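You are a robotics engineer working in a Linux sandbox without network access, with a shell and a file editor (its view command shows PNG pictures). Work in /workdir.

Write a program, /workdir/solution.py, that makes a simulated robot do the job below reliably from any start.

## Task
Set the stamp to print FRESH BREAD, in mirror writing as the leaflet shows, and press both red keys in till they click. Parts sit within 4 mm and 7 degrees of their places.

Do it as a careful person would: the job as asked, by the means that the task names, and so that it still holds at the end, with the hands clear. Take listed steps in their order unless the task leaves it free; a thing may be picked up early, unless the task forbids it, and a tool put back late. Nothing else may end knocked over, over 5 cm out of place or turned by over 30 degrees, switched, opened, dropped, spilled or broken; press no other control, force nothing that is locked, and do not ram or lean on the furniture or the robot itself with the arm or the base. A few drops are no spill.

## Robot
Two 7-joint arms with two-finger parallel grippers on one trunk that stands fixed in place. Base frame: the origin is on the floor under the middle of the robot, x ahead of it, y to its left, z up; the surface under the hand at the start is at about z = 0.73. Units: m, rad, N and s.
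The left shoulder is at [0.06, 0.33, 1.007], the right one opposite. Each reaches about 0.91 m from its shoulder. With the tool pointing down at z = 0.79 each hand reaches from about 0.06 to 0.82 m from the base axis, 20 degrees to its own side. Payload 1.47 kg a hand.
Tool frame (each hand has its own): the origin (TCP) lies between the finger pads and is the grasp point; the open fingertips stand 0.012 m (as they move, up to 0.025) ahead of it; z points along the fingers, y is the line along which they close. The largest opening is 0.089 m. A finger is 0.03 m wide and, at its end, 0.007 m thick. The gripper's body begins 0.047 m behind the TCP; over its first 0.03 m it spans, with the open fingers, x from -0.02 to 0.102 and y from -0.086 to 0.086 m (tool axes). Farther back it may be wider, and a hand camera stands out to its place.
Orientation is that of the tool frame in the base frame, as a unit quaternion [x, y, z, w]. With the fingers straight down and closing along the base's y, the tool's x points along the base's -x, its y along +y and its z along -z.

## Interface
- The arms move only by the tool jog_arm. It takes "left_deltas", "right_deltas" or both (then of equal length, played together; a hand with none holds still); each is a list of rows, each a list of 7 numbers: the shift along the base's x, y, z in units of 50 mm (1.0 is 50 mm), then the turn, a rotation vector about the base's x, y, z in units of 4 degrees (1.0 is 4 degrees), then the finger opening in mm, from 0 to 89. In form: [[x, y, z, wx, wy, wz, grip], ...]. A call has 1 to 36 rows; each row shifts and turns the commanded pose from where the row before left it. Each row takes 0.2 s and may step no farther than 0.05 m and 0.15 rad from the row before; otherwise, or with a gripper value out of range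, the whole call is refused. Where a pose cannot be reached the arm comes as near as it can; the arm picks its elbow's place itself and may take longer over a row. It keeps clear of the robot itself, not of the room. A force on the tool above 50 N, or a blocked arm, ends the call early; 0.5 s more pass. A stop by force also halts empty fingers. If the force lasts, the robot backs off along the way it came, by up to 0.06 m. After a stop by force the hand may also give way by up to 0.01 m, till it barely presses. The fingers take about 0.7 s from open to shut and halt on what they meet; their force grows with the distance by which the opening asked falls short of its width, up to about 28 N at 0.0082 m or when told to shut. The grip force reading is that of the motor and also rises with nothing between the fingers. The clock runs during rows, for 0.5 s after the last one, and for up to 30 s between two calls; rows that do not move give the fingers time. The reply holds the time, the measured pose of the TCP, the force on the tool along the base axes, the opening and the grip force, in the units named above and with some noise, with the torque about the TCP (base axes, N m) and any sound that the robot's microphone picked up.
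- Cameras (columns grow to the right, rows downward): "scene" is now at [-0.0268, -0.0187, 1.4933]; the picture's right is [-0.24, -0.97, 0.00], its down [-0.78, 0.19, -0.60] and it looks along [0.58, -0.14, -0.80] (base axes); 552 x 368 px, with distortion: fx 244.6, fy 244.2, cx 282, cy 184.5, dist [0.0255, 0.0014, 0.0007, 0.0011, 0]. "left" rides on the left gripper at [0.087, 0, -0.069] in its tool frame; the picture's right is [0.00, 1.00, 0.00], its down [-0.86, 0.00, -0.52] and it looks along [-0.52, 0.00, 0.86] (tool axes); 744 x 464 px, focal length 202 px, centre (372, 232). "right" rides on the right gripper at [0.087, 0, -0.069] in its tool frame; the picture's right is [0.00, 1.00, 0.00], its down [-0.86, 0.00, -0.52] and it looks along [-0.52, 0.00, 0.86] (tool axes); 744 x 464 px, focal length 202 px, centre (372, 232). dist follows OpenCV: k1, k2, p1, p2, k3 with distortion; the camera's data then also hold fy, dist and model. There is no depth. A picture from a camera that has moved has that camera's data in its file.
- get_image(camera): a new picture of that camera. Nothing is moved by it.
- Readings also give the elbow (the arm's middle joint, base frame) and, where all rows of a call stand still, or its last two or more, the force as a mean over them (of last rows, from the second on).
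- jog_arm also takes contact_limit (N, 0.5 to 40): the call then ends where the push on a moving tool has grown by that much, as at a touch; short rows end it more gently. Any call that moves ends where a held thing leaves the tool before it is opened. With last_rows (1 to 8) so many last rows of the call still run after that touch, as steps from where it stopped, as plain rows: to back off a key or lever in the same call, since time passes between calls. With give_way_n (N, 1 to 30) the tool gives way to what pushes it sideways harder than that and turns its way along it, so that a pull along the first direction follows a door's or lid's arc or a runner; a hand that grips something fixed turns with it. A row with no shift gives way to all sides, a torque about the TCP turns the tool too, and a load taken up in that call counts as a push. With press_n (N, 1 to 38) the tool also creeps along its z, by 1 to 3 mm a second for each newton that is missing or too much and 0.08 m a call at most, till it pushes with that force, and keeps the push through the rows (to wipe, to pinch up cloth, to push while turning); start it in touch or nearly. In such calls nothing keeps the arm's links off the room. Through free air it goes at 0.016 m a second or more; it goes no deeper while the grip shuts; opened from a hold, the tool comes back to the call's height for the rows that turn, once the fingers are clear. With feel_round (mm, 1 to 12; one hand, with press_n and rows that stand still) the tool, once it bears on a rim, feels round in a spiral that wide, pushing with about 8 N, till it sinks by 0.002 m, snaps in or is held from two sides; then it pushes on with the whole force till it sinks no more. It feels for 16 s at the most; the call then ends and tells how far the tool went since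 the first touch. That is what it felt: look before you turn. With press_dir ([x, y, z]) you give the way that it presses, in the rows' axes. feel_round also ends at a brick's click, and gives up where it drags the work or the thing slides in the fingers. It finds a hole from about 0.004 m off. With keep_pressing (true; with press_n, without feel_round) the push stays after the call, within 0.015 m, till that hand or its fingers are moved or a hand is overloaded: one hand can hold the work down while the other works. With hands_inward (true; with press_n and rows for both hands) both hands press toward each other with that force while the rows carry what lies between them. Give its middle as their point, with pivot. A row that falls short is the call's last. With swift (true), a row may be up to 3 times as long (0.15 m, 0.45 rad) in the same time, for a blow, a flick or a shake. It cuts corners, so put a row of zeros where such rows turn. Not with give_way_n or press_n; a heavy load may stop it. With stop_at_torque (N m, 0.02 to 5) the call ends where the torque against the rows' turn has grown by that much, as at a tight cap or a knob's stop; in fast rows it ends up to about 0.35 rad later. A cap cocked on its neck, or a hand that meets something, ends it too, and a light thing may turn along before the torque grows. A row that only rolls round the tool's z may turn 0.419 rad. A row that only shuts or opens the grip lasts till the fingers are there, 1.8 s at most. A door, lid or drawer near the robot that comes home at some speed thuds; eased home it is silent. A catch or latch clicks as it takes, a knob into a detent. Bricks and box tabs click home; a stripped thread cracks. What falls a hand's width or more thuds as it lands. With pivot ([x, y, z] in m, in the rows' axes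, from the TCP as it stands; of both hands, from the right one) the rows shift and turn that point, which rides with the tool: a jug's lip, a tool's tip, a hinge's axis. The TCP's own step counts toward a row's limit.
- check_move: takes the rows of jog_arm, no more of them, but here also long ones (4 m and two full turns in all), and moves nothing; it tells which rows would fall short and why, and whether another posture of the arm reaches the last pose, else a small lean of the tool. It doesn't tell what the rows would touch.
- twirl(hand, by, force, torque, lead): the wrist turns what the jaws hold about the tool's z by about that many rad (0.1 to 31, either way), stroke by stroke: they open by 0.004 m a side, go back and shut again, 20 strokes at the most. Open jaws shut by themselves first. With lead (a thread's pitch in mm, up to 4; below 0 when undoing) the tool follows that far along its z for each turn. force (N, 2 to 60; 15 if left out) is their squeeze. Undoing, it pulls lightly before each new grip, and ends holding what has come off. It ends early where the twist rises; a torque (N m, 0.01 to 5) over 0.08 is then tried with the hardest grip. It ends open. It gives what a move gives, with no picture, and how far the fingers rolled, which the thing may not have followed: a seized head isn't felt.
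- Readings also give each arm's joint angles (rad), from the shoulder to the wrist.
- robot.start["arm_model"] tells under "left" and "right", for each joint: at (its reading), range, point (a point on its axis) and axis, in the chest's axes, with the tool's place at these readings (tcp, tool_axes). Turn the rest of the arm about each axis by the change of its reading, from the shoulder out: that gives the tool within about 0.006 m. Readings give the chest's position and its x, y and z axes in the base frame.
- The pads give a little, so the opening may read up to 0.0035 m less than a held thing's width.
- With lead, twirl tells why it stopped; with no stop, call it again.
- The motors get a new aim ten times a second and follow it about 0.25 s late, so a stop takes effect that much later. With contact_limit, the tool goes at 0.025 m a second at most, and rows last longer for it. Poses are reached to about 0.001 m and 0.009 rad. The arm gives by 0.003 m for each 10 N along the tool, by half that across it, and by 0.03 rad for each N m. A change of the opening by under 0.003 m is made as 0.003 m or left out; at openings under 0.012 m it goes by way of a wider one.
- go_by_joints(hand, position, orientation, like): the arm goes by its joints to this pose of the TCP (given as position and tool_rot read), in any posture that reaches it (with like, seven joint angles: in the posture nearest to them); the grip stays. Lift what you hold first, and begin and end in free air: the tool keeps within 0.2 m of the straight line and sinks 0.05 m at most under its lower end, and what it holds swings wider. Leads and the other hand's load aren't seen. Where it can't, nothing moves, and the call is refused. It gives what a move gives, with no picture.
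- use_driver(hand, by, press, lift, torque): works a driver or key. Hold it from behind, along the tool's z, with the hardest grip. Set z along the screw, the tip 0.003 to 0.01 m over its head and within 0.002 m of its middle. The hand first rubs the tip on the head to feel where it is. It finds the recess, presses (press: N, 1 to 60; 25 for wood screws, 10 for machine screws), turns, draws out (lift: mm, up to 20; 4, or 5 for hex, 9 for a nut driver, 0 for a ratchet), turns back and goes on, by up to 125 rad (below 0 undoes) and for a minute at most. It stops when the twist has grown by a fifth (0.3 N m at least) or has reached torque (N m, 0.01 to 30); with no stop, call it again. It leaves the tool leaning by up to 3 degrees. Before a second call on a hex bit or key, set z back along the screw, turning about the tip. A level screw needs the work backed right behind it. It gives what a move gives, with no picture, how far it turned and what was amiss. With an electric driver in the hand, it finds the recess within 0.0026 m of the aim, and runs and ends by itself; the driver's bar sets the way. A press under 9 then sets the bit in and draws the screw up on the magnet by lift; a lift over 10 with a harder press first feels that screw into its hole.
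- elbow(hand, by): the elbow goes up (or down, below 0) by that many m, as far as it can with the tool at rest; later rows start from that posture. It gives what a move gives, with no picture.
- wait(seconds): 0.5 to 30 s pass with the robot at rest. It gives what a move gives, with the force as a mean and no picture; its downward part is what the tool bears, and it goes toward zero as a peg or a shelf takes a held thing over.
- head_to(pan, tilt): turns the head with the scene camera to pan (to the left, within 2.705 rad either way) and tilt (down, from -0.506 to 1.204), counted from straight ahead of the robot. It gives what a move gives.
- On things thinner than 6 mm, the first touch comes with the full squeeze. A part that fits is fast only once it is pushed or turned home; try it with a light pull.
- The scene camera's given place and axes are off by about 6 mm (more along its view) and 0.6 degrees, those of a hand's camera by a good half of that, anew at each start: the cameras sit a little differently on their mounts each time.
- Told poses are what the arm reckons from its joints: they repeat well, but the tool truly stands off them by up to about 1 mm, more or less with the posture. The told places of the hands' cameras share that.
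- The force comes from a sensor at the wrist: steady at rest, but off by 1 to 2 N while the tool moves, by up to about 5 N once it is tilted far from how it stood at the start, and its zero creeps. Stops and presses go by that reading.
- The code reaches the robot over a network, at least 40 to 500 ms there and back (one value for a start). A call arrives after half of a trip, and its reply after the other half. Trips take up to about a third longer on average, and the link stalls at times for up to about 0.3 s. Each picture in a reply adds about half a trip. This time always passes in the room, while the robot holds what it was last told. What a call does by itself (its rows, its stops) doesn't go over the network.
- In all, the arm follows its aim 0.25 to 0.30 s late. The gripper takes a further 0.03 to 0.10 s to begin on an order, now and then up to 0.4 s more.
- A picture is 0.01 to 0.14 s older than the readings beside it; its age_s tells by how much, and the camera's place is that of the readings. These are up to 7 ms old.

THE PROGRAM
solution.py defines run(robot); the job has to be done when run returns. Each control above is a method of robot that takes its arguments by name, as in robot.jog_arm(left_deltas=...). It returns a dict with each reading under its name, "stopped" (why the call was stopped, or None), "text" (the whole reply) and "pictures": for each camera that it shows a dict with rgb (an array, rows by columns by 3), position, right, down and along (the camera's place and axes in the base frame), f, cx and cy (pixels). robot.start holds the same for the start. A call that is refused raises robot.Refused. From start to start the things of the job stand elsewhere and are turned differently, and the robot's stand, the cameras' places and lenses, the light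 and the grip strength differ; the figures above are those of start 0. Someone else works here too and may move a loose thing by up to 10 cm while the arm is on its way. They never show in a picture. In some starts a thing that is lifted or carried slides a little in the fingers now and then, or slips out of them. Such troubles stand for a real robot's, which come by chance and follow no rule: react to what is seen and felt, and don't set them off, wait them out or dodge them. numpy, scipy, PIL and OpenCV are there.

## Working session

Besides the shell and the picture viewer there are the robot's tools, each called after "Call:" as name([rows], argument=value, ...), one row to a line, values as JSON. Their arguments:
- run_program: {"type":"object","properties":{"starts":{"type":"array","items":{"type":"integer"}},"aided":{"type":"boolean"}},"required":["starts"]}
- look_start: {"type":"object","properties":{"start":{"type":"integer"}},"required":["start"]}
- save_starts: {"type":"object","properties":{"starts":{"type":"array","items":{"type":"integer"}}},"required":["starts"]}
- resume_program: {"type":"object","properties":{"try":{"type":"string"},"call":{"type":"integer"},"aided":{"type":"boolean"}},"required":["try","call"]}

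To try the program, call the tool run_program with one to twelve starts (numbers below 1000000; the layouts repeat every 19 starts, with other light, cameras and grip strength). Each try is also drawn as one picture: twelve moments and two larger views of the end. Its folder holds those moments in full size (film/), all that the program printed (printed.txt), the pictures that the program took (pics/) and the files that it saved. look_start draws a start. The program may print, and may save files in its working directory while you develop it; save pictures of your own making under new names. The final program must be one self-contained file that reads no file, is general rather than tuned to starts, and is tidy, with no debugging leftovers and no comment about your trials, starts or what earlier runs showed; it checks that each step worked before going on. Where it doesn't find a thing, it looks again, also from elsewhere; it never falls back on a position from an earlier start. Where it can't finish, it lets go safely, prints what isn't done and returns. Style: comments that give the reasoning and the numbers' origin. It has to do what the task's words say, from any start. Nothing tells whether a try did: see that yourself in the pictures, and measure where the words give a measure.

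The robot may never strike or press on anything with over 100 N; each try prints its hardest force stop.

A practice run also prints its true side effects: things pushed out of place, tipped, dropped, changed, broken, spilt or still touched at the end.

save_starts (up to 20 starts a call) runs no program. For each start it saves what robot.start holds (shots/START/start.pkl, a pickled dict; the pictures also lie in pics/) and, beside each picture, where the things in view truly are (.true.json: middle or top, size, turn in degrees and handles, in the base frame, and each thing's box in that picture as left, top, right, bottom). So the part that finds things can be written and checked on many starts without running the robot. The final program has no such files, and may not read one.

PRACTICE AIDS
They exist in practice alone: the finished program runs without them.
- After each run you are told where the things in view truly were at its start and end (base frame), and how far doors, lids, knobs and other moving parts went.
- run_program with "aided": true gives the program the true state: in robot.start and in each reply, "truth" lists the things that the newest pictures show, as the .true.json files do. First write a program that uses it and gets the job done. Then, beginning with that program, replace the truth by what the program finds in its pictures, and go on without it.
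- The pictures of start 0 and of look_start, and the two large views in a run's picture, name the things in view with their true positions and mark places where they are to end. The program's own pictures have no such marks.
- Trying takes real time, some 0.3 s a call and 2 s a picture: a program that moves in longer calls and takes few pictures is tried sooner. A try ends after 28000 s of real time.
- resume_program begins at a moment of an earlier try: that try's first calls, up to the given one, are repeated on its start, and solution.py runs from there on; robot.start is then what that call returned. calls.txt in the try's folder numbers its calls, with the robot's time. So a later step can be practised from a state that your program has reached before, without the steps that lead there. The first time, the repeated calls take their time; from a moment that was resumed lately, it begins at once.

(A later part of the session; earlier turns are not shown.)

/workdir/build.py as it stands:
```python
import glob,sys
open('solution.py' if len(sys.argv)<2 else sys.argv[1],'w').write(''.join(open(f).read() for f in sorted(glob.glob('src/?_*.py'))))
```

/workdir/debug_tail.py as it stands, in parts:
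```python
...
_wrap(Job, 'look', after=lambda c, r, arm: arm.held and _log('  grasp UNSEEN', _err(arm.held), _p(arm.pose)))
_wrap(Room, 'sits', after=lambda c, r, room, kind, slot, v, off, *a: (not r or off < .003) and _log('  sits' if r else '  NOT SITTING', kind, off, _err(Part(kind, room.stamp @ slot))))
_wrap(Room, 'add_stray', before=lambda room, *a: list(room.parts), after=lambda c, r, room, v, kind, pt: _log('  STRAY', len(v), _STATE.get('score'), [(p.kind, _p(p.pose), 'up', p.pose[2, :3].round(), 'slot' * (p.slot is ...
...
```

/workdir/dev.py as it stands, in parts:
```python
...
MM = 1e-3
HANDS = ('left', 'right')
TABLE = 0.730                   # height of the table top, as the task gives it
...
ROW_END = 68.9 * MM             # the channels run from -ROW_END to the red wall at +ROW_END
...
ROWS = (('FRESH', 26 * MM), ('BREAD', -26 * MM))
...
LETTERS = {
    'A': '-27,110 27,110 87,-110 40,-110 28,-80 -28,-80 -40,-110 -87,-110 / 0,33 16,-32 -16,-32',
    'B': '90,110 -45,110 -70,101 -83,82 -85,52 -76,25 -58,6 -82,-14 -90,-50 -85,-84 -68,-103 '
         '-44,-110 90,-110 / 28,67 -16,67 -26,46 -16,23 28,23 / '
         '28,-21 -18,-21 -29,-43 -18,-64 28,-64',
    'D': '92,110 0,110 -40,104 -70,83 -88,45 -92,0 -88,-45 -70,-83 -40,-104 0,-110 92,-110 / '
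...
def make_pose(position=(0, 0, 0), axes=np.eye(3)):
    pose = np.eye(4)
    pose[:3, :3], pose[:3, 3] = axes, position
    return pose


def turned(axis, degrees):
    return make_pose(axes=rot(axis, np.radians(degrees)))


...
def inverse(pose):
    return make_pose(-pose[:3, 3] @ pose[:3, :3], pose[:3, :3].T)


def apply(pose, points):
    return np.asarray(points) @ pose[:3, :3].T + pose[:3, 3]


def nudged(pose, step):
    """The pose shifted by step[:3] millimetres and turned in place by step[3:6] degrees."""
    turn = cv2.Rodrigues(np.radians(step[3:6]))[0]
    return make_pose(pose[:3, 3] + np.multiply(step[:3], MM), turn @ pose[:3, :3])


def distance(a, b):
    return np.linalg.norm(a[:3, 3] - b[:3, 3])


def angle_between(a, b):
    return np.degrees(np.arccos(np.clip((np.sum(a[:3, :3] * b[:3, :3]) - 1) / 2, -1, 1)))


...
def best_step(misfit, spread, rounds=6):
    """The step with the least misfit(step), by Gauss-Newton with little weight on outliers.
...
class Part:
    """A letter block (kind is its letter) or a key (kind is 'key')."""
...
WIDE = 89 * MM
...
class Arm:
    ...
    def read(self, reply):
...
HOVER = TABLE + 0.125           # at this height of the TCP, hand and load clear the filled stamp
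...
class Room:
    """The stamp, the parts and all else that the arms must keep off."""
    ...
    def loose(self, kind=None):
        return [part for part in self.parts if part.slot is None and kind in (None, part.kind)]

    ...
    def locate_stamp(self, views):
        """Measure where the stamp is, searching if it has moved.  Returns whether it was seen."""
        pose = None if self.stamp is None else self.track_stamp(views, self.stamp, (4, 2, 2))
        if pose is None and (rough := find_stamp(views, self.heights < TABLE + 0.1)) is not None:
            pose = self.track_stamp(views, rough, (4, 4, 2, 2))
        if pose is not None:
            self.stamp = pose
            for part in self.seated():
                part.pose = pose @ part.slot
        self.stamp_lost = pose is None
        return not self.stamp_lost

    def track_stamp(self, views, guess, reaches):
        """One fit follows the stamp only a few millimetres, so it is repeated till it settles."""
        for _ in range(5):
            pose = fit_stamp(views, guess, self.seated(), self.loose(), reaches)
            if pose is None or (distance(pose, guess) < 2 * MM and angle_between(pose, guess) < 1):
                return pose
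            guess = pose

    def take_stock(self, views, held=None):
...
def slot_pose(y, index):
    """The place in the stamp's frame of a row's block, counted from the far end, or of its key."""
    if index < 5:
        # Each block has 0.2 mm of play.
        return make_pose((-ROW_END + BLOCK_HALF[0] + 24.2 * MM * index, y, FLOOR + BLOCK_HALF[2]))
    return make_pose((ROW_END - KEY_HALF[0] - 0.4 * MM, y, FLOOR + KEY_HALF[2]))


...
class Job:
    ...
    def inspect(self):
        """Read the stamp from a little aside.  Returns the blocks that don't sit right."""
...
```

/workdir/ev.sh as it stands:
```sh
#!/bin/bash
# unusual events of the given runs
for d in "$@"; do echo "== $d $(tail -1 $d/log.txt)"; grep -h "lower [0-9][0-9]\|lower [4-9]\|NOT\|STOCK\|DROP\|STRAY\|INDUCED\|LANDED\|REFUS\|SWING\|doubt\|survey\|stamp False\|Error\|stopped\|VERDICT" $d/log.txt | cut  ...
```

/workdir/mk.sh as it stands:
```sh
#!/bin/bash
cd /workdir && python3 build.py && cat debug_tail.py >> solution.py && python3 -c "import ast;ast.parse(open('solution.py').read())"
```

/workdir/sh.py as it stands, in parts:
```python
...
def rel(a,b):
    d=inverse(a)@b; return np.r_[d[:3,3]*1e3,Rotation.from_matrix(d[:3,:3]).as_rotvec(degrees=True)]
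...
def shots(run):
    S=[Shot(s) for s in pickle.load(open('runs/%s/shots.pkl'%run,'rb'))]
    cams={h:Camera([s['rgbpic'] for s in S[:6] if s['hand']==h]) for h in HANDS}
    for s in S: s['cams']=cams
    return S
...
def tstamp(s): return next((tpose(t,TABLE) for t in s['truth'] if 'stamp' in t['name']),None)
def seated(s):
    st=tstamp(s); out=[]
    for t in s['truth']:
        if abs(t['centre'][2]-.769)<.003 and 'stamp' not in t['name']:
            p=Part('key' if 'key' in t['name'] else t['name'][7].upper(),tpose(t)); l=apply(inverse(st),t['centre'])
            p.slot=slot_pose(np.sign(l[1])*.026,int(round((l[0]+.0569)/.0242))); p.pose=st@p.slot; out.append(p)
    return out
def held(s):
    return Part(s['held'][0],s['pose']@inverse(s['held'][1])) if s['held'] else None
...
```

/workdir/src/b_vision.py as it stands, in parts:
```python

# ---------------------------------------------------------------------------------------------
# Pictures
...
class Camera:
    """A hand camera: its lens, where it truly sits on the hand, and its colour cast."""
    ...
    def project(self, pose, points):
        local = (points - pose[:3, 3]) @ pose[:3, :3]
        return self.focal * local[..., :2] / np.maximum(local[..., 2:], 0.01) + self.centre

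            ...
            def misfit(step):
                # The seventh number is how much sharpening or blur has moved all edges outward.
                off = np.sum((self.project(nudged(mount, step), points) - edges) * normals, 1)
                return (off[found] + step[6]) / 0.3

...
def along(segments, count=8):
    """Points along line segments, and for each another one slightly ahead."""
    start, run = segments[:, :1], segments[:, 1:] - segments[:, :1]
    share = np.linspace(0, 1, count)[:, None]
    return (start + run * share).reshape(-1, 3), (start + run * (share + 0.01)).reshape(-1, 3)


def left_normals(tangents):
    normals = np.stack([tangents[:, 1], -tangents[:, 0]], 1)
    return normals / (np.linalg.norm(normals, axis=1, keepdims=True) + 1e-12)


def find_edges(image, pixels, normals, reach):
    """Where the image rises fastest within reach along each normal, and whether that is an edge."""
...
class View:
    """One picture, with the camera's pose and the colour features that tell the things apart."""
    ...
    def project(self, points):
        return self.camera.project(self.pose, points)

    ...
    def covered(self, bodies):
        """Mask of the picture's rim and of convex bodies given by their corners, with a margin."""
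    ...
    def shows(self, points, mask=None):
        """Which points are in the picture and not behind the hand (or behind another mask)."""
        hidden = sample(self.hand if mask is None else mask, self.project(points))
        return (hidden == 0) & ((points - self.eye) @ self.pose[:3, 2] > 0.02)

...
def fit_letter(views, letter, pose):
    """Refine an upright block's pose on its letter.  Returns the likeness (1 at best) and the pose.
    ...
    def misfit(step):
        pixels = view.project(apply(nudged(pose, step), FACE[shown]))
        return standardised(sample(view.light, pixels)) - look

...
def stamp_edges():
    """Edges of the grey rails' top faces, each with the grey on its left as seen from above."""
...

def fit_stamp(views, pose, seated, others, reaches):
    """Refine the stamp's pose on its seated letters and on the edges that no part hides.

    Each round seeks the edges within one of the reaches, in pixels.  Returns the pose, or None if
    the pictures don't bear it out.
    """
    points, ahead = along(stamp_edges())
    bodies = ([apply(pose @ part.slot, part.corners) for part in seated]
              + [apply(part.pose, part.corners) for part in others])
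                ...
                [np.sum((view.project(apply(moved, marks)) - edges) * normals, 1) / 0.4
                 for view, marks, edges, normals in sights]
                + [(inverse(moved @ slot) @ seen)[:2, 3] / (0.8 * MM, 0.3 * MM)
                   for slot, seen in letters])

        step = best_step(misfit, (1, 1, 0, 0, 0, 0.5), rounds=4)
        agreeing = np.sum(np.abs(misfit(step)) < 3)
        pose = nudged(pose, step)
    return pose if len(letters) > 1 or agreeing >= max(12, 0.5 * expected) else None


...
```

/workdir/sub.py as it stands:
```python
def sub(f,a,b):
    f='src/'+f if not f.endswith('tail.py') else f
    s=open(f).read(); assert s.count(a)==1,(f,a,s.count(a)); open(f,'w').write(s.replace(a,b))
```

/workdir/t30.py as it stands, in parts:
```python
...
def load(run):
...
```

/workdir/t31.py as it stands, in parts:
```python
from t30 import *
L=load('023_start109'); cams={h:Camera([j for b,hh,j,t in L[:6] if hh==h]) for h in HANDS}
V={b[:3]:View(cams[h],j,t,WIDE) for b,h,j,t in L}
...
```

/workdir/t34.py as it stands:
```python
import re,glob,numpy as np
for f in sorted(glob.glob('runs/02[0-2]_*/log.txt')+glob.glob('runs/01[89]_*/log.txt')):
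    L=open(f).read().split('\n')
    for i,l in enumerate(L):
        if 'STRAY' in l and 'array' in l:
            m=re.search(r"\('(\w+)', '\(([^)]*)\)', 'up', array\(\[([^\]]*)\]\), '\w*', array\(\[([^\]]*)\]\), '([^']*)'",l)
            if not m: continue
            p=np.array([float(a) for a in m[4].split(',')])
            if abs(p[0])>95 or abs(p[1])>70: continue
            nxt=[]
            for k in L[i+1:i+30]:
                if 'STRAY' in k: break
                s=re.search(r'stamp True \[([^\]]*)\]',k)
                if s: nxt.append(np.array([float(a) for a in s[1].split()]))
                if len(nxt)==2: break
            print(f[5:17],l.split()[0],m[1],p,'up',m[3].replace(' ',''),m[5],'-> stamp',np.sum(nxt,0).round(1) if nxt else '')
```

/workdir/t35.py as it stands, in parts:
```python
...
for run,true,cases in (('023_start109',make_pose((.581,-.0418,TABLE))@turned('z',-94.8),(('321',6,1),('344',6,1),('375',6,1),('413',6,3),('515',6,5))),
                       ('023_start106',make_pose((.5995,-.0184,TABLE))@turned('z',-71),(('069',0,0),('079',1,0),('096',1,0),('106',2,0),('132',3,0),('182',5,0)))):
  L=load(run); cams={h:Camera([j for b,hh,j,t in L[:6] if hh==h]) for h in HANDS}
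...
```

```bash
cd /workdir && cat > t36.py <<'E'
from t30 import *
import inspect,textwrap
src=inspect.getsource(dev.fit_stamp)
src=src.replace("    return pose if len(letters)","""    miss=np.abs(misfit(np.zeros(6))); n=sum(len(m) for _,m,_,_ in sights)
    ends=lambda m:(np.abs(np.abs(m[:,0])-ROW_END)<1e-6)
    allm=np.vstack([m for _,m,_,_ in sights])
    INFO[:]=[len(fits),[round(l,2) for _,l,_ in fits],[(round(distance(pose@s,x)*1e3),round(angle_between(pose@s,x))) for s,x in letters],'edges',int(np.sum(miss[:n]<3)),int(expected),'ends',int(np.sum((miss[:n]<3)&ends(allm))),int(sum((view.shows(apply(pose,points),mask)&ends(points)).sum() for view,mask in zip(views,masks)))]
    return pose if len(letters)""")
dev.INFO=[]; exec(src,vars(dev))
rng=np.random.default_rng(0)
def seat(n1,n2):
    out=[]
    for (w,y),n in zip(ROWS,(n1,n2)):
        for i,k in enumerate([*w[::-1],'key'][:n]):
            p=Part(k); p.slot=slot_pose(y,i); out.append(p)
    return out
for run,true,cases in (('023_start109',make_pose((.581,-.0418,TABLE))@turned('z',-94.8),(('321',6,1),('344',6,1),('375',6,1),('413',6,3),('515',6,5))),
                       ('023_start106',make_pose((.5995,-.0184,TABLE))@turned('z',-71),(('069',0,0),('079',1,0),('096',1,0),('106',2,0),('132',3,0),('182',5,0)))):
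  L=load(run); cams={h:Camera([j for b,hh,j,t in L[:6] if hh==h]) for h in HANDS}
  for k,n1,n2 in cases:
    v=[View(cams[h],j,t,WIDE) for b,h,j,t in L if b[:3]==k][0]
    for i in range(24):
        r=Room(); r.parts=seat(n1,n2); sc=(3,8,20)[i%3]
        g=nudged(true,[*rng.normal(0,sc,2),0,0,0,rng.normal(0,sc)])
        p=r.track_stamp([v],g,(4,2,2))
        if p is None: continue
        e=rel(true,p); ok=np.hypot(*e[:2])<2.8 and abs(e[5])<1.2
        if not ok or i==0: print(k,'ok' if ok else e[[0,1,5]],*dev.INFO,flush=True)
E
time python3 t36.py | sed 's/np.float[0-9]*//g'
```

```text
321 ok 6 [(0.98), (0.97), (0.98), (0.97), (0.98), (0.97)] [(1, 0), (1, 1), (1, 0), (1, 0), (1, 0), (0, 2)] edges 54 54 ends 16 16
321 [ 6.6 14.5 13.2] 6 [(0.98), (0.95), (0.62), (0.24), (0.27), (0.18)] [(1, 13), (4, 12)] edges 11 55 ends 8 16
344 ok 6 [(0.98), (0.98), (0.99), (0.98), (0.99), (0.97)] [(1, 0), (1, 1), (2, 0), (2, 0), (1, 0), (1, 1)] edges 52 52 ends 16 16
344 [-22.6   0.7  -0.1] 6 [(0.41), (0.53), (0.74), (0.81), (0.77), (0.33)] [(0, 1)] edges 28 54 ends 0 16
375 ok 6 [(0.98), (0.97), (0.97), (0.98), (0.98), (0.97)] [(2, 0), (2, 1), (2, 0), (2, 1), (1, 1), (2, 0)] edges 52 52 ends 16 16
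413 ok 8 [(0.98), (0.98), (0.98), (0.98), (0.98), (0.97), (0.98), (0.96)] [(1, 0), (1, 0), (1, 0), (1, 0), (1, 2), (1, 0), (1, 1), (4, 0)] edges 34 34 ends 16 16
515 ok 10 [(0.97), (0.98), (0.99), (0.99), (0.98), (0.97), (0.98), (0.98), (0.98), (0.98)] [(1, 0), (1, 0), (0, 0), (1, 0), (1, 1), (1, 0), (1, 0), (0, 0), (0, 1), (1, 1)] edges 20 20 ends 18 18
515 [-18.    6.6  15. ] 10 [(0.16), (0.39), (0.76), (0.37), (0.03), (0.18), (0.18), (0.3), (-0.11), (-0.2)] [] edges 15 21 ends 14 19
069 [-6.4  0.8  0. ] 0 [] [] edges 69 136 ends 15 40
069 [-6.4  0.8  0. ] 0 [] [] edges 69 136 ends 15 40
079 ok 1 [(0.98)] [(1, 0)] edges 116 116 ends 32 32
079 [21.1  0.2 -0. ] 1 [(0.01)] [] edges 82 116 ends 8 32
079 [10.7  0.3 -0. ] 1 [(0.43)] [] edges 80 116 ends 0 32
106 ok 2 [(0.98), (0.98)] [(0, 0), (0, 0)] edges 106 106 ends 32 32
106 [-8.1 -0.4 -0.2] 2 [(0.64), (0.05)] [] edges 80 108 ends 8 32
106 [-8.1 -0.4 -0.2] 2 [(0.64), (0.05)] [] edges 80 108 ends 8 32
132 ok 3 [(0.98), (0.97), (0.96)] [(0, 0), (1, 0), (1, 0)] edges 98 98 ends 32 32
132 [-13.3   0.4   0.1] 3 [(0.55), (0.24), (0.09)] [] edges 67 98 ends 8 32
132 [-8.8  0.4  0.1] 3 [(0.54), (0.2), (0.41)] [] edges 63 98 ends 0 32
182 ok 5 [(0.96), (0.97), (0.97), (0.98), (0.97)] [(1, 0), (2, 2), (1, 0), (0, 0), (1, 0)] edges 82 82 ends 32 32
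182 [7.  4.1 8.5] 5 [(0.58), (0.97), (0.97), (0.46), (0.45)] [(5, 10), (5, 8)] edges 11 83 ends 3 32
182 [ 3.8  0.6 11.6] 5 [(-0.08), (0.25), (0.97), (0.98), (0.48)] [(2, 11), (3, 12)] edges 8 83 ends 1 32
real	0m9.124s
user	0m9.201s
sys	0m0.096s
```

```bash
cd /workdir && cat > t37.py <<'E'
from sh import *
import inspect,multiprocessing as mp
src=inspect.getsource(dev.fit_stamp)
src=src.replace("    return pose if len(letters)","""    miss=np.abs(misfit(np.zeros(6))); n=sum(len(m) for _,m,_,_ in sights)
    ends=lambda m:(np.abs(np.abs(m[:,0])-ROW_END)<1e-6)
    allm=np.vstack([m for _,m,_,_ in sights])
    INFO[:]=[len(fits),sum(angle_between(pose@s,x)<4 for s,x in letters),int(np.sum(miss[:n]<3)),int(expected),int(np.sum((miss[:n]<3)&ends(allm))),int(sum((view.shows(apply(pose,points),mask)&ends(points)).sum() for view,mask in zip(views,masks)))]
    return pose if len(letters)""")
dev.INFO=[]; exec(src,vars(dev))
def one(run):
    S=shots(run); out=[]
    st=next(t for t in map(tstamp,S) if t is not None)
    p=dev.fit_stamp([s['view'] for s in S[:6]],st,[],[],(4,2,2)); out.append((run,'survey',p is not None,*dev.INFO))
    for s in S[6:]:
        st=tstamp(s)
        if st is None or np.linalg.norm(s['pose'][:2,3]-st[:2,3])>.09 or abs(s['pose'][2,3]-HOVER)>.01: continue
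        se=[p for p in seated(s) if p.kind in LETTERS or p.kind=='key']
        p=dev.fit_stamp([s['view']],st,se,[held(s)] if s['held'] else [],(4,2,2)); out.append((run,s['n'],p is not None,*dev.INFO))
    return out
runs=[r[5:-10] for r in sorted(glob.glob('runs/020_*/shots.pkl')+glob.glob('runs/021_*/shots.pkl')+glob.glob('runs/017_*/shots.pkl'))]
with mp.Pool(4) as P: R=sum(P.map(one,runs),[])
pickle.dump(R,open('t37.pkl','wb'))
print(len(R),sum(not r[2] for r in R))
for r in R:
    if r[1]=='survey' or (r[4]<2 and (r[5]<.85*r[6] or r[7]<.7*r[8])): print(r)
E
nproc; time python3 t37.py | sed 's/np.int64//g'
```

```text
2
661 0
('017_start10', 'survey', True, 0, 0, 441, 487, 108, 148)
('017_start13', 'survey', True, 0, 0, 390, 492, 111, 144)
('017_start14', 'survey', True, 0, 0, 476, 510, 125, 140)
('017_start15', 'survey', True, 0, 0, 481, 484, 134, 137)
('020_start38', 'survey', True, 0, 0, 467, 501, 112, 136)
('020_start40', 'survey', True, 0, 0, 452, 476, 128, 128)
('020_start41', 'survey', True, 0, 0, 458, 512, 108, 154)
('020_start42', 'survey', True, 0, 0, 507, 539, 160, 160)
('020_start43', 'survey', True, 0, 0, 486, 528, 132, 160)
('020_start44', 'survey', True, 0, 0, 490, 500, 153, 153)
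('021_start45', 'survey', True, 0, 0, 456, 523, 121, 137)
('021_start46', 'survey', True, 0, 0, 388, 493, 115, 140)
('021_start47', 'survey', True, 0, 0, 475, 508, 147, 152)
('021_start48', 'survey', True, 0, 0, 408, 490, 123, 147)
real	0m11.925s
user	0m22.048s
sys	0m1.211s
```

```bash
cd /workdir && python3 - <<'E'
import pickle
R=pickle.load(open('t37.pkl','rb')); print(sorted(int(r[5]) for r in R if r[4]<2)[:10], sum(r[4]<2 for r in R))
from sub import sub
s=open('src/b_vision.py').read()
a=s.index('def fit_stamp('); b=s.index('# ------',a)
new='''def fit_stamp(views, pose, seated, others):
    """Refine the stamp's pose on its seated letters and on the edges that no part hides.

    Returns the pose and whether the pictures bear it out.
    """
    points, ahead = along(stamp_edges())
    bodies = ([apply(pose @ part.slot, part.corners) for part in seated]
              + [apply(part.pose, part.corners) for part in others])
    shown = np.array([view.shows(apply(pose, points), view.hand | view.covered(bodies))
                      for view in views])
    fits = [(part.slot, *fit_letter(views, part.kind, pose @ part.slot))
            for part in seated if part.kind != 'key']
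    letters = [(slot, seen) for slot, likeness, seen in fits if likeness > 0.8]
    for reach in (4, 3, 2):
        sights = []
        for view in views:
            pixels = view.project(apply(pose, points))
            normals = left_normals(view.project(apply(pose, ahead)) - pixels)
            # Grey is far brighter in blue than the brown floor and the red wall are.
            sights.append((normals, *find_edges(view.rgb[..., 2], pixels, normals, reach)))
        normals, edges, found = map(np.array, zip(*sights))

        def off_edges(moved):
            pixels = np.array([view.project(apply(moved, points)) for view in views])
            return np.sum((pixels - edges) * normals, 2)

        def misfit(step):
            # Edges are good to 0.4 pixels; a block has more play along its row than across it.
            moved = nudged(pose, step)
            return np.concatenate([off_edges(moved)[found & shown] / 0.4] + [
                (inverse(moved @ slot) @ seen)[:2, 3] / (0.8 * MM, 0.3 * MM)
                for slot, seen in letters])

        pose = nudged(pose, best_step(misfit, (1, 1, 0, 0, 0, 0.5), rounds=4))
    agree = found & shown & (np.abs(off_edges(pose)) < 1.2)
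    # The long edges would suit a pose that is off along the rows, so the ends must agree too.
    ends = np.isclose(np.abs(points[:, 0]), ROW_END)
    by_edges = (agree.sum() >= max(24, 0.6 * shown.sum())
                and agree[:, ends].sum() >= 0.5 * shown[:, ends].sum())
    by_letters = sum(angle_between(pose @ slot, seen) < 4 for slot, seen in letters) > 1
    return pose, by_edges or by_letters


'''
open('src/b_vision.py','w').write(s[:a]+new+s[b:])
sub('d_room.py',"self.track_stamp(views, self.stamp, (4, 2, 2))","self.track_stamp(views, self.stamp)")
sub('d_room.py',"self.track_stamp(views, rough, (4, 4, 2, 2))","self.track_stamp(views, rough)")
sub('d_room.py',"""    def track_stamp(self, views, guess, reaches):
        \"\"\"One fit follows the stamp only a few millimetres, so it is repeated till it settles.\"\"\"
        for _ in range(5):
            pose = fit_stamp(views, guess, self.seated(), self.loose(), reaches)
            if pose is None or (distance(pose, guess) < 2 * MM and angle_between(pose, guess) < 1):
                return pose
            guess = pose
""","""    def track_stamp(self, views, guess):
        \"\"\"The stamp's pose near a guess, or None.\"\"\"
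        # One fit goes only a few millimetres, so it is repeated till it settles.
        for _ in range(5):
            pose, is_sound = fit_stamp(views, guess, self.seated(), self.loose())
            if distance(pose, guess) < 1.5 * MM and angle_between(pose, guess) < 1:
                return pose if is_sound else None
            guess = pose
""")
E
python3 build.py dev.py; awk 'length>100' dev.py
cat > t38.py <<'E'
"""old against new stamp fit on logged looks, from near and from stale guesses"""
from sh import *
import multiprocessing as mp, solution_023 as old
def one(run):
    rng=np.random.default_rng(1); S=shots(run); out=[]
    st=next(t for t in map(tstamp,S) if t is not None); V=[s['view'] for s in S[:6]]
    r=Room(); ok=r.locate_stamp(V); out.append(('survey',ok,rel(st,r.stamp)[[0,1,5]] if ok else None,None))
    for s in S[6:]:
        st=tstamp(s)
        if st is None or np.linalg.norm(s['pose'][:2,3]-st[:2,3])>.09 or abs(s['pose'][2,3]-HOVER)>.01: continue
        v=s['view']; r=Room(); se=[p for p in seated(s) if p.kind in LETTERS or p.kind=='key']; oth=[held(s)] if s['held'] else []
        r.parts=se+oth
        g=nudged(st,[*rng.normal(0,1,2),0,0,0,rng.normal(0,.3)])
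        p=r.track_stamp([v],g); q=old.fit_stamp([v],g,se,oth)
        out.append(('near',p is not None,None if p is None else rel(st,p)[[0,1,5]],None if q is None else rel(st,q)[[0,1,5]]))
        for sc in (8,20):
            g=nudged(st,[*rng.normal(0,sc,2),0,0,0,rng.normal(0,sc)])
            p=r.track_stamp([v],g); q=old.fit_stamp([v],g,se,oth)
            out.append(('stale',p is not None,None if p is None else rel(st,p)[[0,1,5]],None if q is None else rel(st,q)[[0,1,5]]))
    return out
runs=[r[5:-10] for r in sorted(glob.glob('runs/020_*/shots.pkl')+glob.glob('runs/021_*/shots.pkl')+glob.glob('runs/017_*/shots.pkl'))]
with mp.Pool(2) as P: R=sum(P.map(one,runs),[])
np.set_printoptions(precision=2)
for kind in ('survey','near','stale'):
    for name,i in (('new',2),('old',3)):
        E=np.array([r[i] for r in R if r[0]==kind and r[i] is not None]).reshape(-1,3); n=sum(r[0]==kind for r in R)
        if not len(E): continue
        bad=(np.hypot(E[:,0],E[:,1])>3.5)|(np.abs(E[:,2])>1.5)
        print(kind,name,n,'accepted',len(E),'wrong',bad.sum(),'rms',np.sqrt((E[~bad]**2).mean(0)),E[bad][:6].tolist() if name=='new' else '')
E
time python3 t38.py
```

```text
[40, 47, 47, 48, 49, 49, 53, 53, 54, 54] 116
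survey new 14 accepted 14 wrong 0 rms [0.63 0.54 0.37] []
near new 647 accepted 647 wrong 2 rms [0.67 0.63 0.32] [[2.465861945849232, 2.7717541668128565, 0.07491697816215472], [-3.429464910611996, 1.4883369988679673, -0.27438383877115247]]
near old 647 accepted 647 wrong 2 rms [0.68 0.63 0.32] 
stale new 1294 accepted 333 wrong 16 rms [0.67 0.63 0.32] [[-4.483958341222019, -2.05297815590999, 4.658642080631844], [-5.755877815952451, 2.3448645652514033, -2.7201013687401], [-8.951366484096502, -2.1624533363028275, -0.44850350149355644], [-8.85172169113449, 0.18443449548088964, -0.37389684227516534], [-7.843504753672848, -0.9334667103962913, 0.35801300017531595], [-7.500700081098419, 0.6475379354079491, -0.04265205309707735]]
stale old 1294 accepted 305 wrong 204 rms [0.84 0.78 0.57] 
real	1m11.124s
user	2m8.476s
sys	0m0.522s
```

```bash
cd /workdir && cat induce.py; sed -i 's/(not r or off < .003)/(not r or off < .0035)/' debug_tail.py; ./mk.sh && cat induce.py >> solution.py && python3 -c "import ast;ast.parse(open('solution.py').read())"
```

```text
# ======== induced drops (development only) ========
_rng = np.random.default_rng(int(abs(hash(str(time.time()))) % 100000))
_ins = Job.insert
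_done = set()
def _insert(job, arm, slot):
    if id(slot) in _done: return _ins(job, arm, slot)
    _done.add(id(slot))
    mode = _rng.integers(4)
    off = np.zeros(3) if mode == 0 else np.r_[_rng.normal(0, 0.008, 2), 0] if mode == 1 else np.r_[_rng.normal(0, 0.025, 2), 0]
    turn = np.r_[0, 0, 0] if mode == 0 else np.r_[_rng.normal(0, 4, 2), _rng.normal(0, 6 if mode == 1 else 20)]
    target = nudged(arm.pose, np.r_[off * 1e3, turn])
    if mode == 0: target = raised(target, -_rng.uniform(0, 0.035))
    arm.jog(target)
    _log('INDUCED mode', mode, off * 1e3, turn)
    arm.set_grip(arm.hold + OPEN_BY)
    raise Dropped
Job.insert = _insert
```

Call:
run_program(starts=[51,52,53], aided=true)

```text
start 51: the program ran to its end; ended at 466 s after 273 calls; force stops 0; side effects: ws fresh h on the floor; picture: runs/024_start51/film.png
truly, at the start (base frame, m): word stamp middle [0.544, -0.063, 0.749], turned 90.0 degrees; letter h block middle [0.65, -0.059, 0.744], turned -112.0 degrees; letter s block middle [0.541, 0.269, 0.744], turned -172.0 degrees; letter e block middle [0.687, -0.121, 0.744], turned -169.0 degrees; letter r block middle [0.758, -0.041, 0.744], turned -158.0 degrees; letter f block middle [0.577, 0.099, 0.744], turned 86.0 degrees; letter d block middle [0.545, -0.282, 0.744], turned 9.0 degrees; letter a block middle [0.742, -0.438, 0.744], turned 95.0 degrees; letter e block middle [0.816, 0.024, 0.744], turned 23.0 degrees; letter r block middle [0.765, 0.167, 0.744], turned -48.0 degrees; letter b block middle [0.743, -0.348, 0.744], turned -44.0 degrees; red lock key middle [0.766, 0.107, 0.738], turned 163.0 degrees; red lock key middle [0.739, -0.166, 0.738], turned 169.0 degrees; letter n block middle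 [0.605, -0.252, 0.744], turned -1.0 degrees; brass bearing middle [0.595, -0.545, 0.742], turned -85.0 degrees; blue bearing middle [0.67, -0.545, 0.747], turned -94.0 degrees
truly, at the end (base frame, m): word stamp middle [0.544, -0.063, 0.749], turned 90.0 degrees; letter s block middle [0.541, 0.269, 0.744], turned -172.0 degrees; letter e block middle [0.687, -0.121, 0.744], turned -169.0 degrees; letter r block middle [0.758, -0.041, 0.744], turned -158.0 degrees; letter f block middle [0.577, 0.099, 0.744], turned 86.0 degrees; letter d block middle [0.545, -0.282, 0.744], turned 9.0 degrees; letter a block middle [0.742, -0.438, 0.744], turned 95.0 degrees; letter e block middle [0.816, 0.024, 0.744], turned 23.0 degrees; letter r block middle [0.765, 0.167, 0.744], turned -48.0 degrees; letter b block middle [0.743, -0.348, 0.744], turned -44.0 degrees; red lock key middle [0.766, 0.107, 0.738], turned 163.0 degrees; red lock key middle [0.739, -0.166, 0.738], turned 169.0 degrees; letter n block middle [0.605, -0.252, 0.744], turned -1.0 degrees; letter p block middle [0.605, 0.234, 0.744], turned -84.0 degrees; brass bearing middle [0.595, -0.545, 0.742], turned -85.0 degrees
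Stopped: no H was found.  Not done: the H of FRESH, the S of FRESH, the E of FRESH, the R of FRESH, the F of FRESH, the key of FRESH, the D of BREAD, the A of BREAD, the E of BREAD, the R of BREAD, the B of BREAD, the key of BREAD.

start 52: the program ran to its end; ended at 2331 s after 1239 calls; force stops 0; side effects: none; picture: runs/024_start52/film.png
truly, at the start (base frame, m): word stamp middle [0.578, -0.048, 0.749], turned -104.0 degrees; letter h block middle [0.823, -0.232, 0.744], turned -117.0 degrees; letter s block middle [0.444, 0.023, 0.744], turned 177.0 degrees; letter e block middle [0.717, -0.155, 0.744], turned 117.0 degrees; letter r block middle [0.66, -0.197, 0.744], turned -121.0 degrees; letter f block middle [0.631, 0.277, 0.744], turned -7.0 degrees; letter d block middle [0.429, -0.057, 0.744], turned -110.0 degrees; letter a block middle [0.565, -0.326, 0.744], turned 105.0 degrees; letter e block middle [0.743, 0.282, 0.744], turned -16.0 degrees; letter r block middle [0.606, 0.08, 0.744], turned -2.0 degrees; letter b block middle [0.709, 0.01, 0.744], turned 153.0 degrees; red lock key middle [0.354, -0.142, 0.738], turned -54.0 degrees; red lock key middle [0.619, 0.211, 0.738], turned 116.0 degrees; letter n block middle [0.555, -0.252, 0.744], turned -1.0 degrees; letter p block middle [0.555, 0.234, 0.744], turned -84.0 degrees
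truly, at the end (base frame, m): word stamp middle [0.574, -0.04, 0.749], turned -118.0 degrees; letter h block middle [0.623, -0.002, 0.77], turned -118.0 degrees; letter s block middle [0.612, -0.023, 0.77], turned -118.0 degrees; letter e block middle [0.601, -0.044, 0.77], turned -118.0 degrees; letter r block middle [0.543, -0.041, 0.77], turned -118.0 degrees; letter f block middle [0.578, -0.087, 0.77], turned -118.0 degrees; letter d block middle [0.577, 0.023, 0.77], turned -118.0 degrees; letter a block middle [0.566, 0.001, 0.77], turned -118.0 degrees; letter e block middle [0.555, -0.02, 0.77], turned -118.0 degrees; letter r block middle [0.589, -0.066, 0.77], turned -118.0 degrees; letter b block middle [0.532, -0.062, 0.77], turned -118.0 degrees; red lock key middle [0.568, -0.105, 0.768], turned -118.0 degrees; red lock key middle [0.522, -0.081, 0.768], turned -117.0 degrees; letter n block middle [0.555, -0.252, 0.744], turned -1.0 degrees; letter p block middle [0.555, 0.234, 0.744], turned -84.0 degrees; brass bearing middle [0.545, -0.545, 0.742], turned -85.0 degrees

start 53: the program ran to its end; ended at 368 s after 241 calls; force stops 0; side effects: none; picture: runs/024_start53/film.png
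truly, at the start (base frame, m): word stamp middle [0.685, -0.118, 0.749], turned 157.0 degrees; letter h block middle [0.54, -0.202, 0.744], turned 14.0 degrees; letter s block middle [0.574, 0.162, 0.744], turned -46.0 degrees; letter e block middle [0.853, -0.304, 0.744], turned -9.0 degrees; letter r block middle [0.707, 0.143, 0.744], turned 142.0 degrees; letter f block middle [0.552, -0.005, 0.744], turned 22.0 degrees; letter d block middle [0.439, -0.157, 0.744], turned 13.0 degrees; letter a block middle [0.543, -0.129, 0.744], turned -22.0 degrees; letter e block middle [0.524, 0.053, 0.744], turned 46.0 degrees; letter r block middle [0.582, 0.058, 0.744], turned 78.0 degrees; letter b block middle [0.442, 0.031, 0.744], turned -39.0 degrees; red lock key middle [0.479, -0.313, 0.738], turned -61.0 degrees; red lock key middle [0.675, 0.068, 0.738], turned -175.0 degrees; letter n block middle [0.555, -0.252, 0.744], turned -1.0 degrees; letter p block middle [0.555, 0.234, 0.744], turned -84.0 degrees
truly, at the end (base frame, m): word stamp middle [0.686, -0.118, 0.749], turned 157.0 degrees; letter h block middle [0.728, -0.164, 0.77], turned 157.0 degrees; letter s block middle [0.497, -0.474, 0.742], turned -163.0 degrees; letter e block middle [0.853, -0.304, 0.744], turned -9.0 degrees; letter r block middle [0.707, 0.143, 0.744], turned 142.0 degrees; letter f block middle [0.552, -0.005, 0.744], turned 22.0 degrees; letter d block middle [0.439, -0.157, 0.744], turned 13.0 degrees; letter a block middle [0.543, -0.129, 0.744], turned -22.0 degrees; letter e block middle [0.524, 0.053, 0.744], turned 46.0 degrees; letter r block middle [0.582, 0.058, 0.744], turned 78.0 degrees; letter b block middle [0.442, 0.031, 0.744], turned -39.0 degrees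; red lock key middle [0.479, -0.313, 0.738], turned -61.0 degrees; red lock key middle [0.675, 0.068, 0.738], turned -175.0 degrees; letter n block middle [0.555, -0.252, 0.744], turned -1.0 degrees; letter p block middle [0.555, 0.234, 0.744], turned -84.0 degrees; brass bearing middle [0.545, -0.545, 0.742], turned -85.0 degrees
Stopped: the right arm found no way.  Not done: the S of FRESH, the E of FRESH, the R of FRESH, the F of FRESH, the key of FRESH, the D of BREAD, the A of BREAD, the E of BREAD, the R of BREAD, the B of BREAD, the key of BREAD.
```

```bash
cd /workdir && W=200 ./ev.sh runs/024_start51 runs/024_start53; tail -12 runs/024_start53/log.txt | cut -c1-200; sed -i "s/runs\/02\[0-2\]_\*\/log.txt')+glob.glob('runs\/01\[89\]_\*\/log.txt')/runs\/02[4-9]_*\/log.txt')/" t34.py; python3 t34.py; grep -n "stamp" runs/024_start52/log.txt | awk -F'[][]' '{split($4,a," "); if (a[3]>1.5||a[3]<-1.5|| $3 ~ /False/) print}'
```

```text
== runs/024_start51 [273 466] end cpu 35 real 206
[34 51] survey ABDEEFHNPRRSkk (543 -63 730|90 l-0) [np.True_, np.True_]
[41 67]   NOT PICKED 39.9
[44 70]   STOCK gone ['H(650 -59 743|-112 l-0)'] new ['H(688 -1 743|58 l-0)']
[62 103] INDUCED mode 2 [-17.9 -14.    0. ] [ -8.8   5.2 -39.3]
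[66 107]   NOT SITTING H 0.003 true-est [ 71.  188.1 -24.5] yaw -131 tilt 90
[66 107]   STOCK gone [] new ['H(344 -67 743|-138 l-0)']
[69 110] VERDICT ['H 203.0 131 90', 'S 366.3 98 0', 'E 177.9 101 0', 'R 241.4 112 0', 'F 138.0 4 0', 'key 272.8 73 90', 'D 166.0 81 0', 'A 383.9 5 0', 'E 129.6 101 0', 'R 189.8 112 0', 'B 369.0 134 0'
[73 118]   STOCK gone ['H(344 -67 743|-138 l-0)'] new []
[101 157] survey ABDEEFNPRRSkk (543 -63 730|90 l-0) [np.True_, np.True_]
[118 188]   STRAY 5 937 [('H', '(327 -49 745|-140 l-0)', 'up', array([ 0., -1.,  0.]), '', array([ 14.5, 216.3,  15. ]), 'true-est [-0.8  0.   1.8] yaw -1 tilt 90')]
[127 212]    go_by_joints stopped (right hand): the held thing left the tool; the commanded pose is now the measured one ['heard: thud']
[127 212]   DROPPED H (345 -38 845|-142 l-6) in stamp frame [ 26.  198.2 114.7]
[146 239]   STRAY 5 57 {'centre': [0.279, -0.511, 0.012], 'yaw': -44.0, 'tilt': 90, 'foot_top_z': [0.0, 0.024]}
[174 283] survey ABDEEFNPRRSkk (543 -63 730|90 l-0) [np.True_, np.True_]
[186 303]   stamp False [0. 0. 0.]
[186 303]   STRAY 3 -234 {'centre': [0.279, -0.511, 0.012], 'yaw': -44.0, 'tilt': 90, 'foot_top_z': [0.0, 0.024]}
[215 353] survey ABDEEFNPRRSkk (543 -63 730|90 l-0) [np.True_, np.True_]
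[227 378]   stamp False [0. 0. 0.]
[227 378]   STRAY 3 -12 {'centre': [0.279, -0.511, 0.012], 'yaw': -44.0, 'tilt': 90, 'foot_top_z': [0.0, 0.024]}
[257 430] survey ABDEEFNPRRSkk (543 -63 730|90 l-0) [np.True_, np.True_]
[271 456]   STRAY 4 936 {'centre': [0.279, -0.511, 0.012], 'yaw': -44.0, 'tilt': 90, 'foot_top_z': [0.0, 0.024]}
== runs/024_start53 [229 368] end cpu 22 real 163
[34 50] survey ABDEEFHNPRRSkk? (685 -118 730|157 l-0) [np.True_, np.True_]
[46 74] INDUCED mode 3 [-9.6  4.9  0. ] [-4.  -4.  38.4]
[50 78]   NOT SITTING H 0.003 true-est [-58.8  -3.8 -24.5] yaw -129 tilt 90
[63 97]   STOCK gone ['key(479 -313 738|122 l-90)'] new ['key(478 -315 738|-60 l-90)']
[63 97]   STRAY 4 887 [('H', '(786 -184 745|-73 l-0)', 'up', array([ 0., -1.,  0.]), '', array([-118. ,   20.9,   15. ]), 'true-est [-0.7  0.  -2.7] yaw 1 tilt 90')]
[96 156]   STRAY 5 928 [('H', '(480 -59 745|28 l-0)', 'up', array([ 0., -1.,  0.]), '', array([212.5,  26.8,  15. ]), 'true-est [0.6 0.  1.7] yaw -180 tilt 90')]
[113 192]   STOCK gone [] new ['H(479 -60 743|59 l-0)']
[117 200] VERDICT ['H 270.4 97 0', 'S 343.7 157 0', 'E 234.2 166 0', 'R 210.6 79 0', 'F 151.0 135 0', 'key 196.8 28 90', 'D 312.3 144 0', 'A 185.4 179 0', 'E 235.2 111 0', 'R 178.0 79 0', 'B 243.9 164
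[148 252] INDUCED mode 2 [ -8.6 -17.5   0. ] [-4.9 -5.  -9.4]
[152 256]   NOT SITTING S 0.003 true-est [ 68.7 375.  -27.5] yaw -40 tilt 90
[168 280]   STRAY 5 448 {'centre': [0.497, -0.474, 0.742], 'yaw': -163.0, 'tilt': 90, 'foot_top_z': [0.73, 0.754]}
[197 320] survey ABDEEFNPRRkk (686 -118 730|157 l-0) [np.True_, np.True_]
[213 343] REFUSED go_by_joints it found no way there; nothing moved
[213 343]   SWING FAILED [-1.4 -1.   1.2  3.  -1.  -0.4  2.9] [-0.6 -0.5  0.5  2.7 -0.6  0.2  0.6]
[215 347] REFUSED go_by_joints it found no way there; nothing moved
[215 347]   SWING FAILED [-1.4 -1.   1.2  3.  -1.  -0.4  2.9] [-1.2 -1.1  1.   3.  -0.8 -0.3  2.3]
[215 347] REFUSED go_by_joints it found no way there; nothing moved
[215 347]   SWING FAILED [-1.2 -1.4  1.1  3.  -0.7 -0.5  2.6] [-1.2 -1.1  1.   3.  -0.8 -0.3  2.3]
[216 348] REFUSED go_by_joints it found no way there; nothing moved
[216 348]   SWING FAILED [-1.2 -1.2  1.2  3.  -0.8 -0.2  2.9] [-1.1 -1.3  1.1  3.  -0.6 -0.1  2.6]
[217 350] REFUSED go_by_joints it found no way there; nothing moved
[217 350]   SWING FAILED [-1.2 -1.3  1.   3.  -0.9 -0.5  2.9] [-1.  -1.4  1.   3.  -0.5 -0.3  2.6]
[219 352] REFUSED go_by_joints it found no way there; nothing moved
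[219 352]   SWING FAILED [-1.4 -1.   1.2  3.  -1.  -0.4  2.9] [-1.2 -1.3  1.   2.9 -1.  -0.5  2.9]
[221 355] REFUSED go_by_joints it found no way there; nothing moved
[221 355]   SWING FAILED [-1.4 -1.   1.2  3.  -1.  -0.4  2.9] [-1.3 -1.3  1.3  2.9 -0.8 -0.6  2.8]
[221 355] REFUSED go_by_joints it found no way there; nothing moved
[221 355]   SWING FAILED [-1.2 -1.5  1.5  3.  -0.9 -0.6  2.7] [-1.3 -1.3  1.3  2.9 -0.8 -0.6  2.8]
[221 355] REFUSED go_by_joints it found no way there; nothing moved
[221 355]   SWING FAILED [-1.1 -1.6  1.2  3.  -0.7 -0.6  2.7] [-1.3 -1.3  1.3  2.9 -0.8 -0.6  2.8]
[223 357] REFUSED go_by_joints it found no way there; nothing moved
[223 357]   SWING FAILED [-1.4 -1.   1.2  3.  -1.  -0.4  2.9] [-1.5 -1.4  1.3  2.7 -0.8 -0.5  2.7]
[225 360] REFUSED go_by_joints it found no way there; nothing moved
[225 360]   SWING FAILED [-1.4 -1.   1.2  3.  -1.  -0.4  2.9] [-1.4 -1.3  1.3  2.9 -0.7 -0.3  2.8]
[226 362] REFUSED go_by_joints it found no way there; nothing moved
[226 362]   SWING FAILED [-1.2 -1.2  1.3  3.  -1.2 -0.4  2.8] [-1.2 -1.4  1.4  2.9 -0.8 -0.3  2.6]
[221 355]   SWING FAILED [-1.4 -1.   1.2  3.  -1.  -0.4  2.9] [-1.3 -1.3  1.3  2.9 -0.8 -0.6  2.8]
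[221 355] REFUSED go_by_joints it found no way there; nothing moved
[221 355]   SWING FAILED [-1.2 -1.5  1.5  3.  -0.9 -0.6  2.7] [-1.3 -1.3  1.3  2.9 -0.8 -0.6  2.8]
[221 355] REFUSED go_by_joints it found no way there; nothing moved
[221 355]   SWING FAILED [-1.1 -1.6  1.2  3.  -0.7 -0.6  2.7] [-1.3 -1.3  1.3  2.9 -0.8 -0.6  2.8]
[223 357] REFUSED go_by_joints it found no way there; nothing moved
[223 357]   SWING FAILED [-1.4 -1.   1.2  3.  -1.  -0.4  2.9] [-1.5 -1.4  1.3  2.7 -0.8 -0.5  2.7]
[225 360] REFUSED go_by_joints it found no way there; nothing moved
[225 360]   SWING FAILED [-1.4 -1.   1.2  3.  -1.  -0.4  2.9] [-1.4 -1.3  1.3  2.9 -0.7 -0.3  2.8]
[226 362] REFUSED go_by_joints it found no way there; nothing moved
[226 362]   SWING FAILED [-1.2 -1.2  1.3  3.  -1.2 -0.4  2.8] [-1.2 -1.4  1.4  2.9 -0.8 -0.3  2.6]
[229 368] end cpu 22 real 163
024_start52/ [74 H [-52.7  27.4  41.9] up 0.,0.,1. true-est [ 0.5 -0.5  3.1] yaw -179 tilt 15 -> stamp [ 0.1  0.3 -0.2]
024_start52/ [149 S [-21.7  24.2  46.3] up -1.,0.,0. true-est [0.3 0.1 0.3] yaw -35 tilt 103 -> stamp [ -4.5  -7.8 -13.5]
024_start52/ [269 E [ 20.1 -22.6  40.2] up 0.,0.,1. true-est [ 0.1 -0.5  2.8] yaw -5 tilt 45 -> stamp [ 0.3 -0.1 -0.2]
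024_start52/ [418 R [28.9 27.5 41.9] up 0.,0.,-1. true-est [-0.7  0.  -1.1] yaw 1 tilt 156 -> stamp [-0.3 -0.3  0.1]
024_start52/ [564 F [48.5 23.7 42.7] up -1.,0.,0. true-est [-1.3  0.8  1.8] yaw -164 tilt 90 -> stamp [-0.2  0.   0.2]
024_start52/ [688 key [61.8 -2.5 52.1] up -1.,0.,0. true-est [ 2.1 -1.4  1.9] yaw 121 tilt 0 -> stamp [-0.3  0.   0. ]
024_start52/ [776 D [-31.2 -26.4  43.4] up 0.,0.,1. true-est [ 0.8 -1.3  2.6] yaw -30 tilt 27 -> stamp [ 0.5  0.9 -0.3]
024_start52/ [855 A [-31.8 -26.2  38.7] up 0.,0.,1. true-est [-0.   3.8  1.3] yaw -90 tilt 0 -> stamp [ 0.  -0.2 -0.1]
024_start52/ [1178 key [ 61.4 -26.7  40.7] up 0.,0.,1. true-est [-1.2  0.  -1.7] yaw 0 tilt 17 -> stamp [-0.1  0.2  0. ]
48:[185 336]   stamp True [ -4.5  -7.8 -13.5]
```

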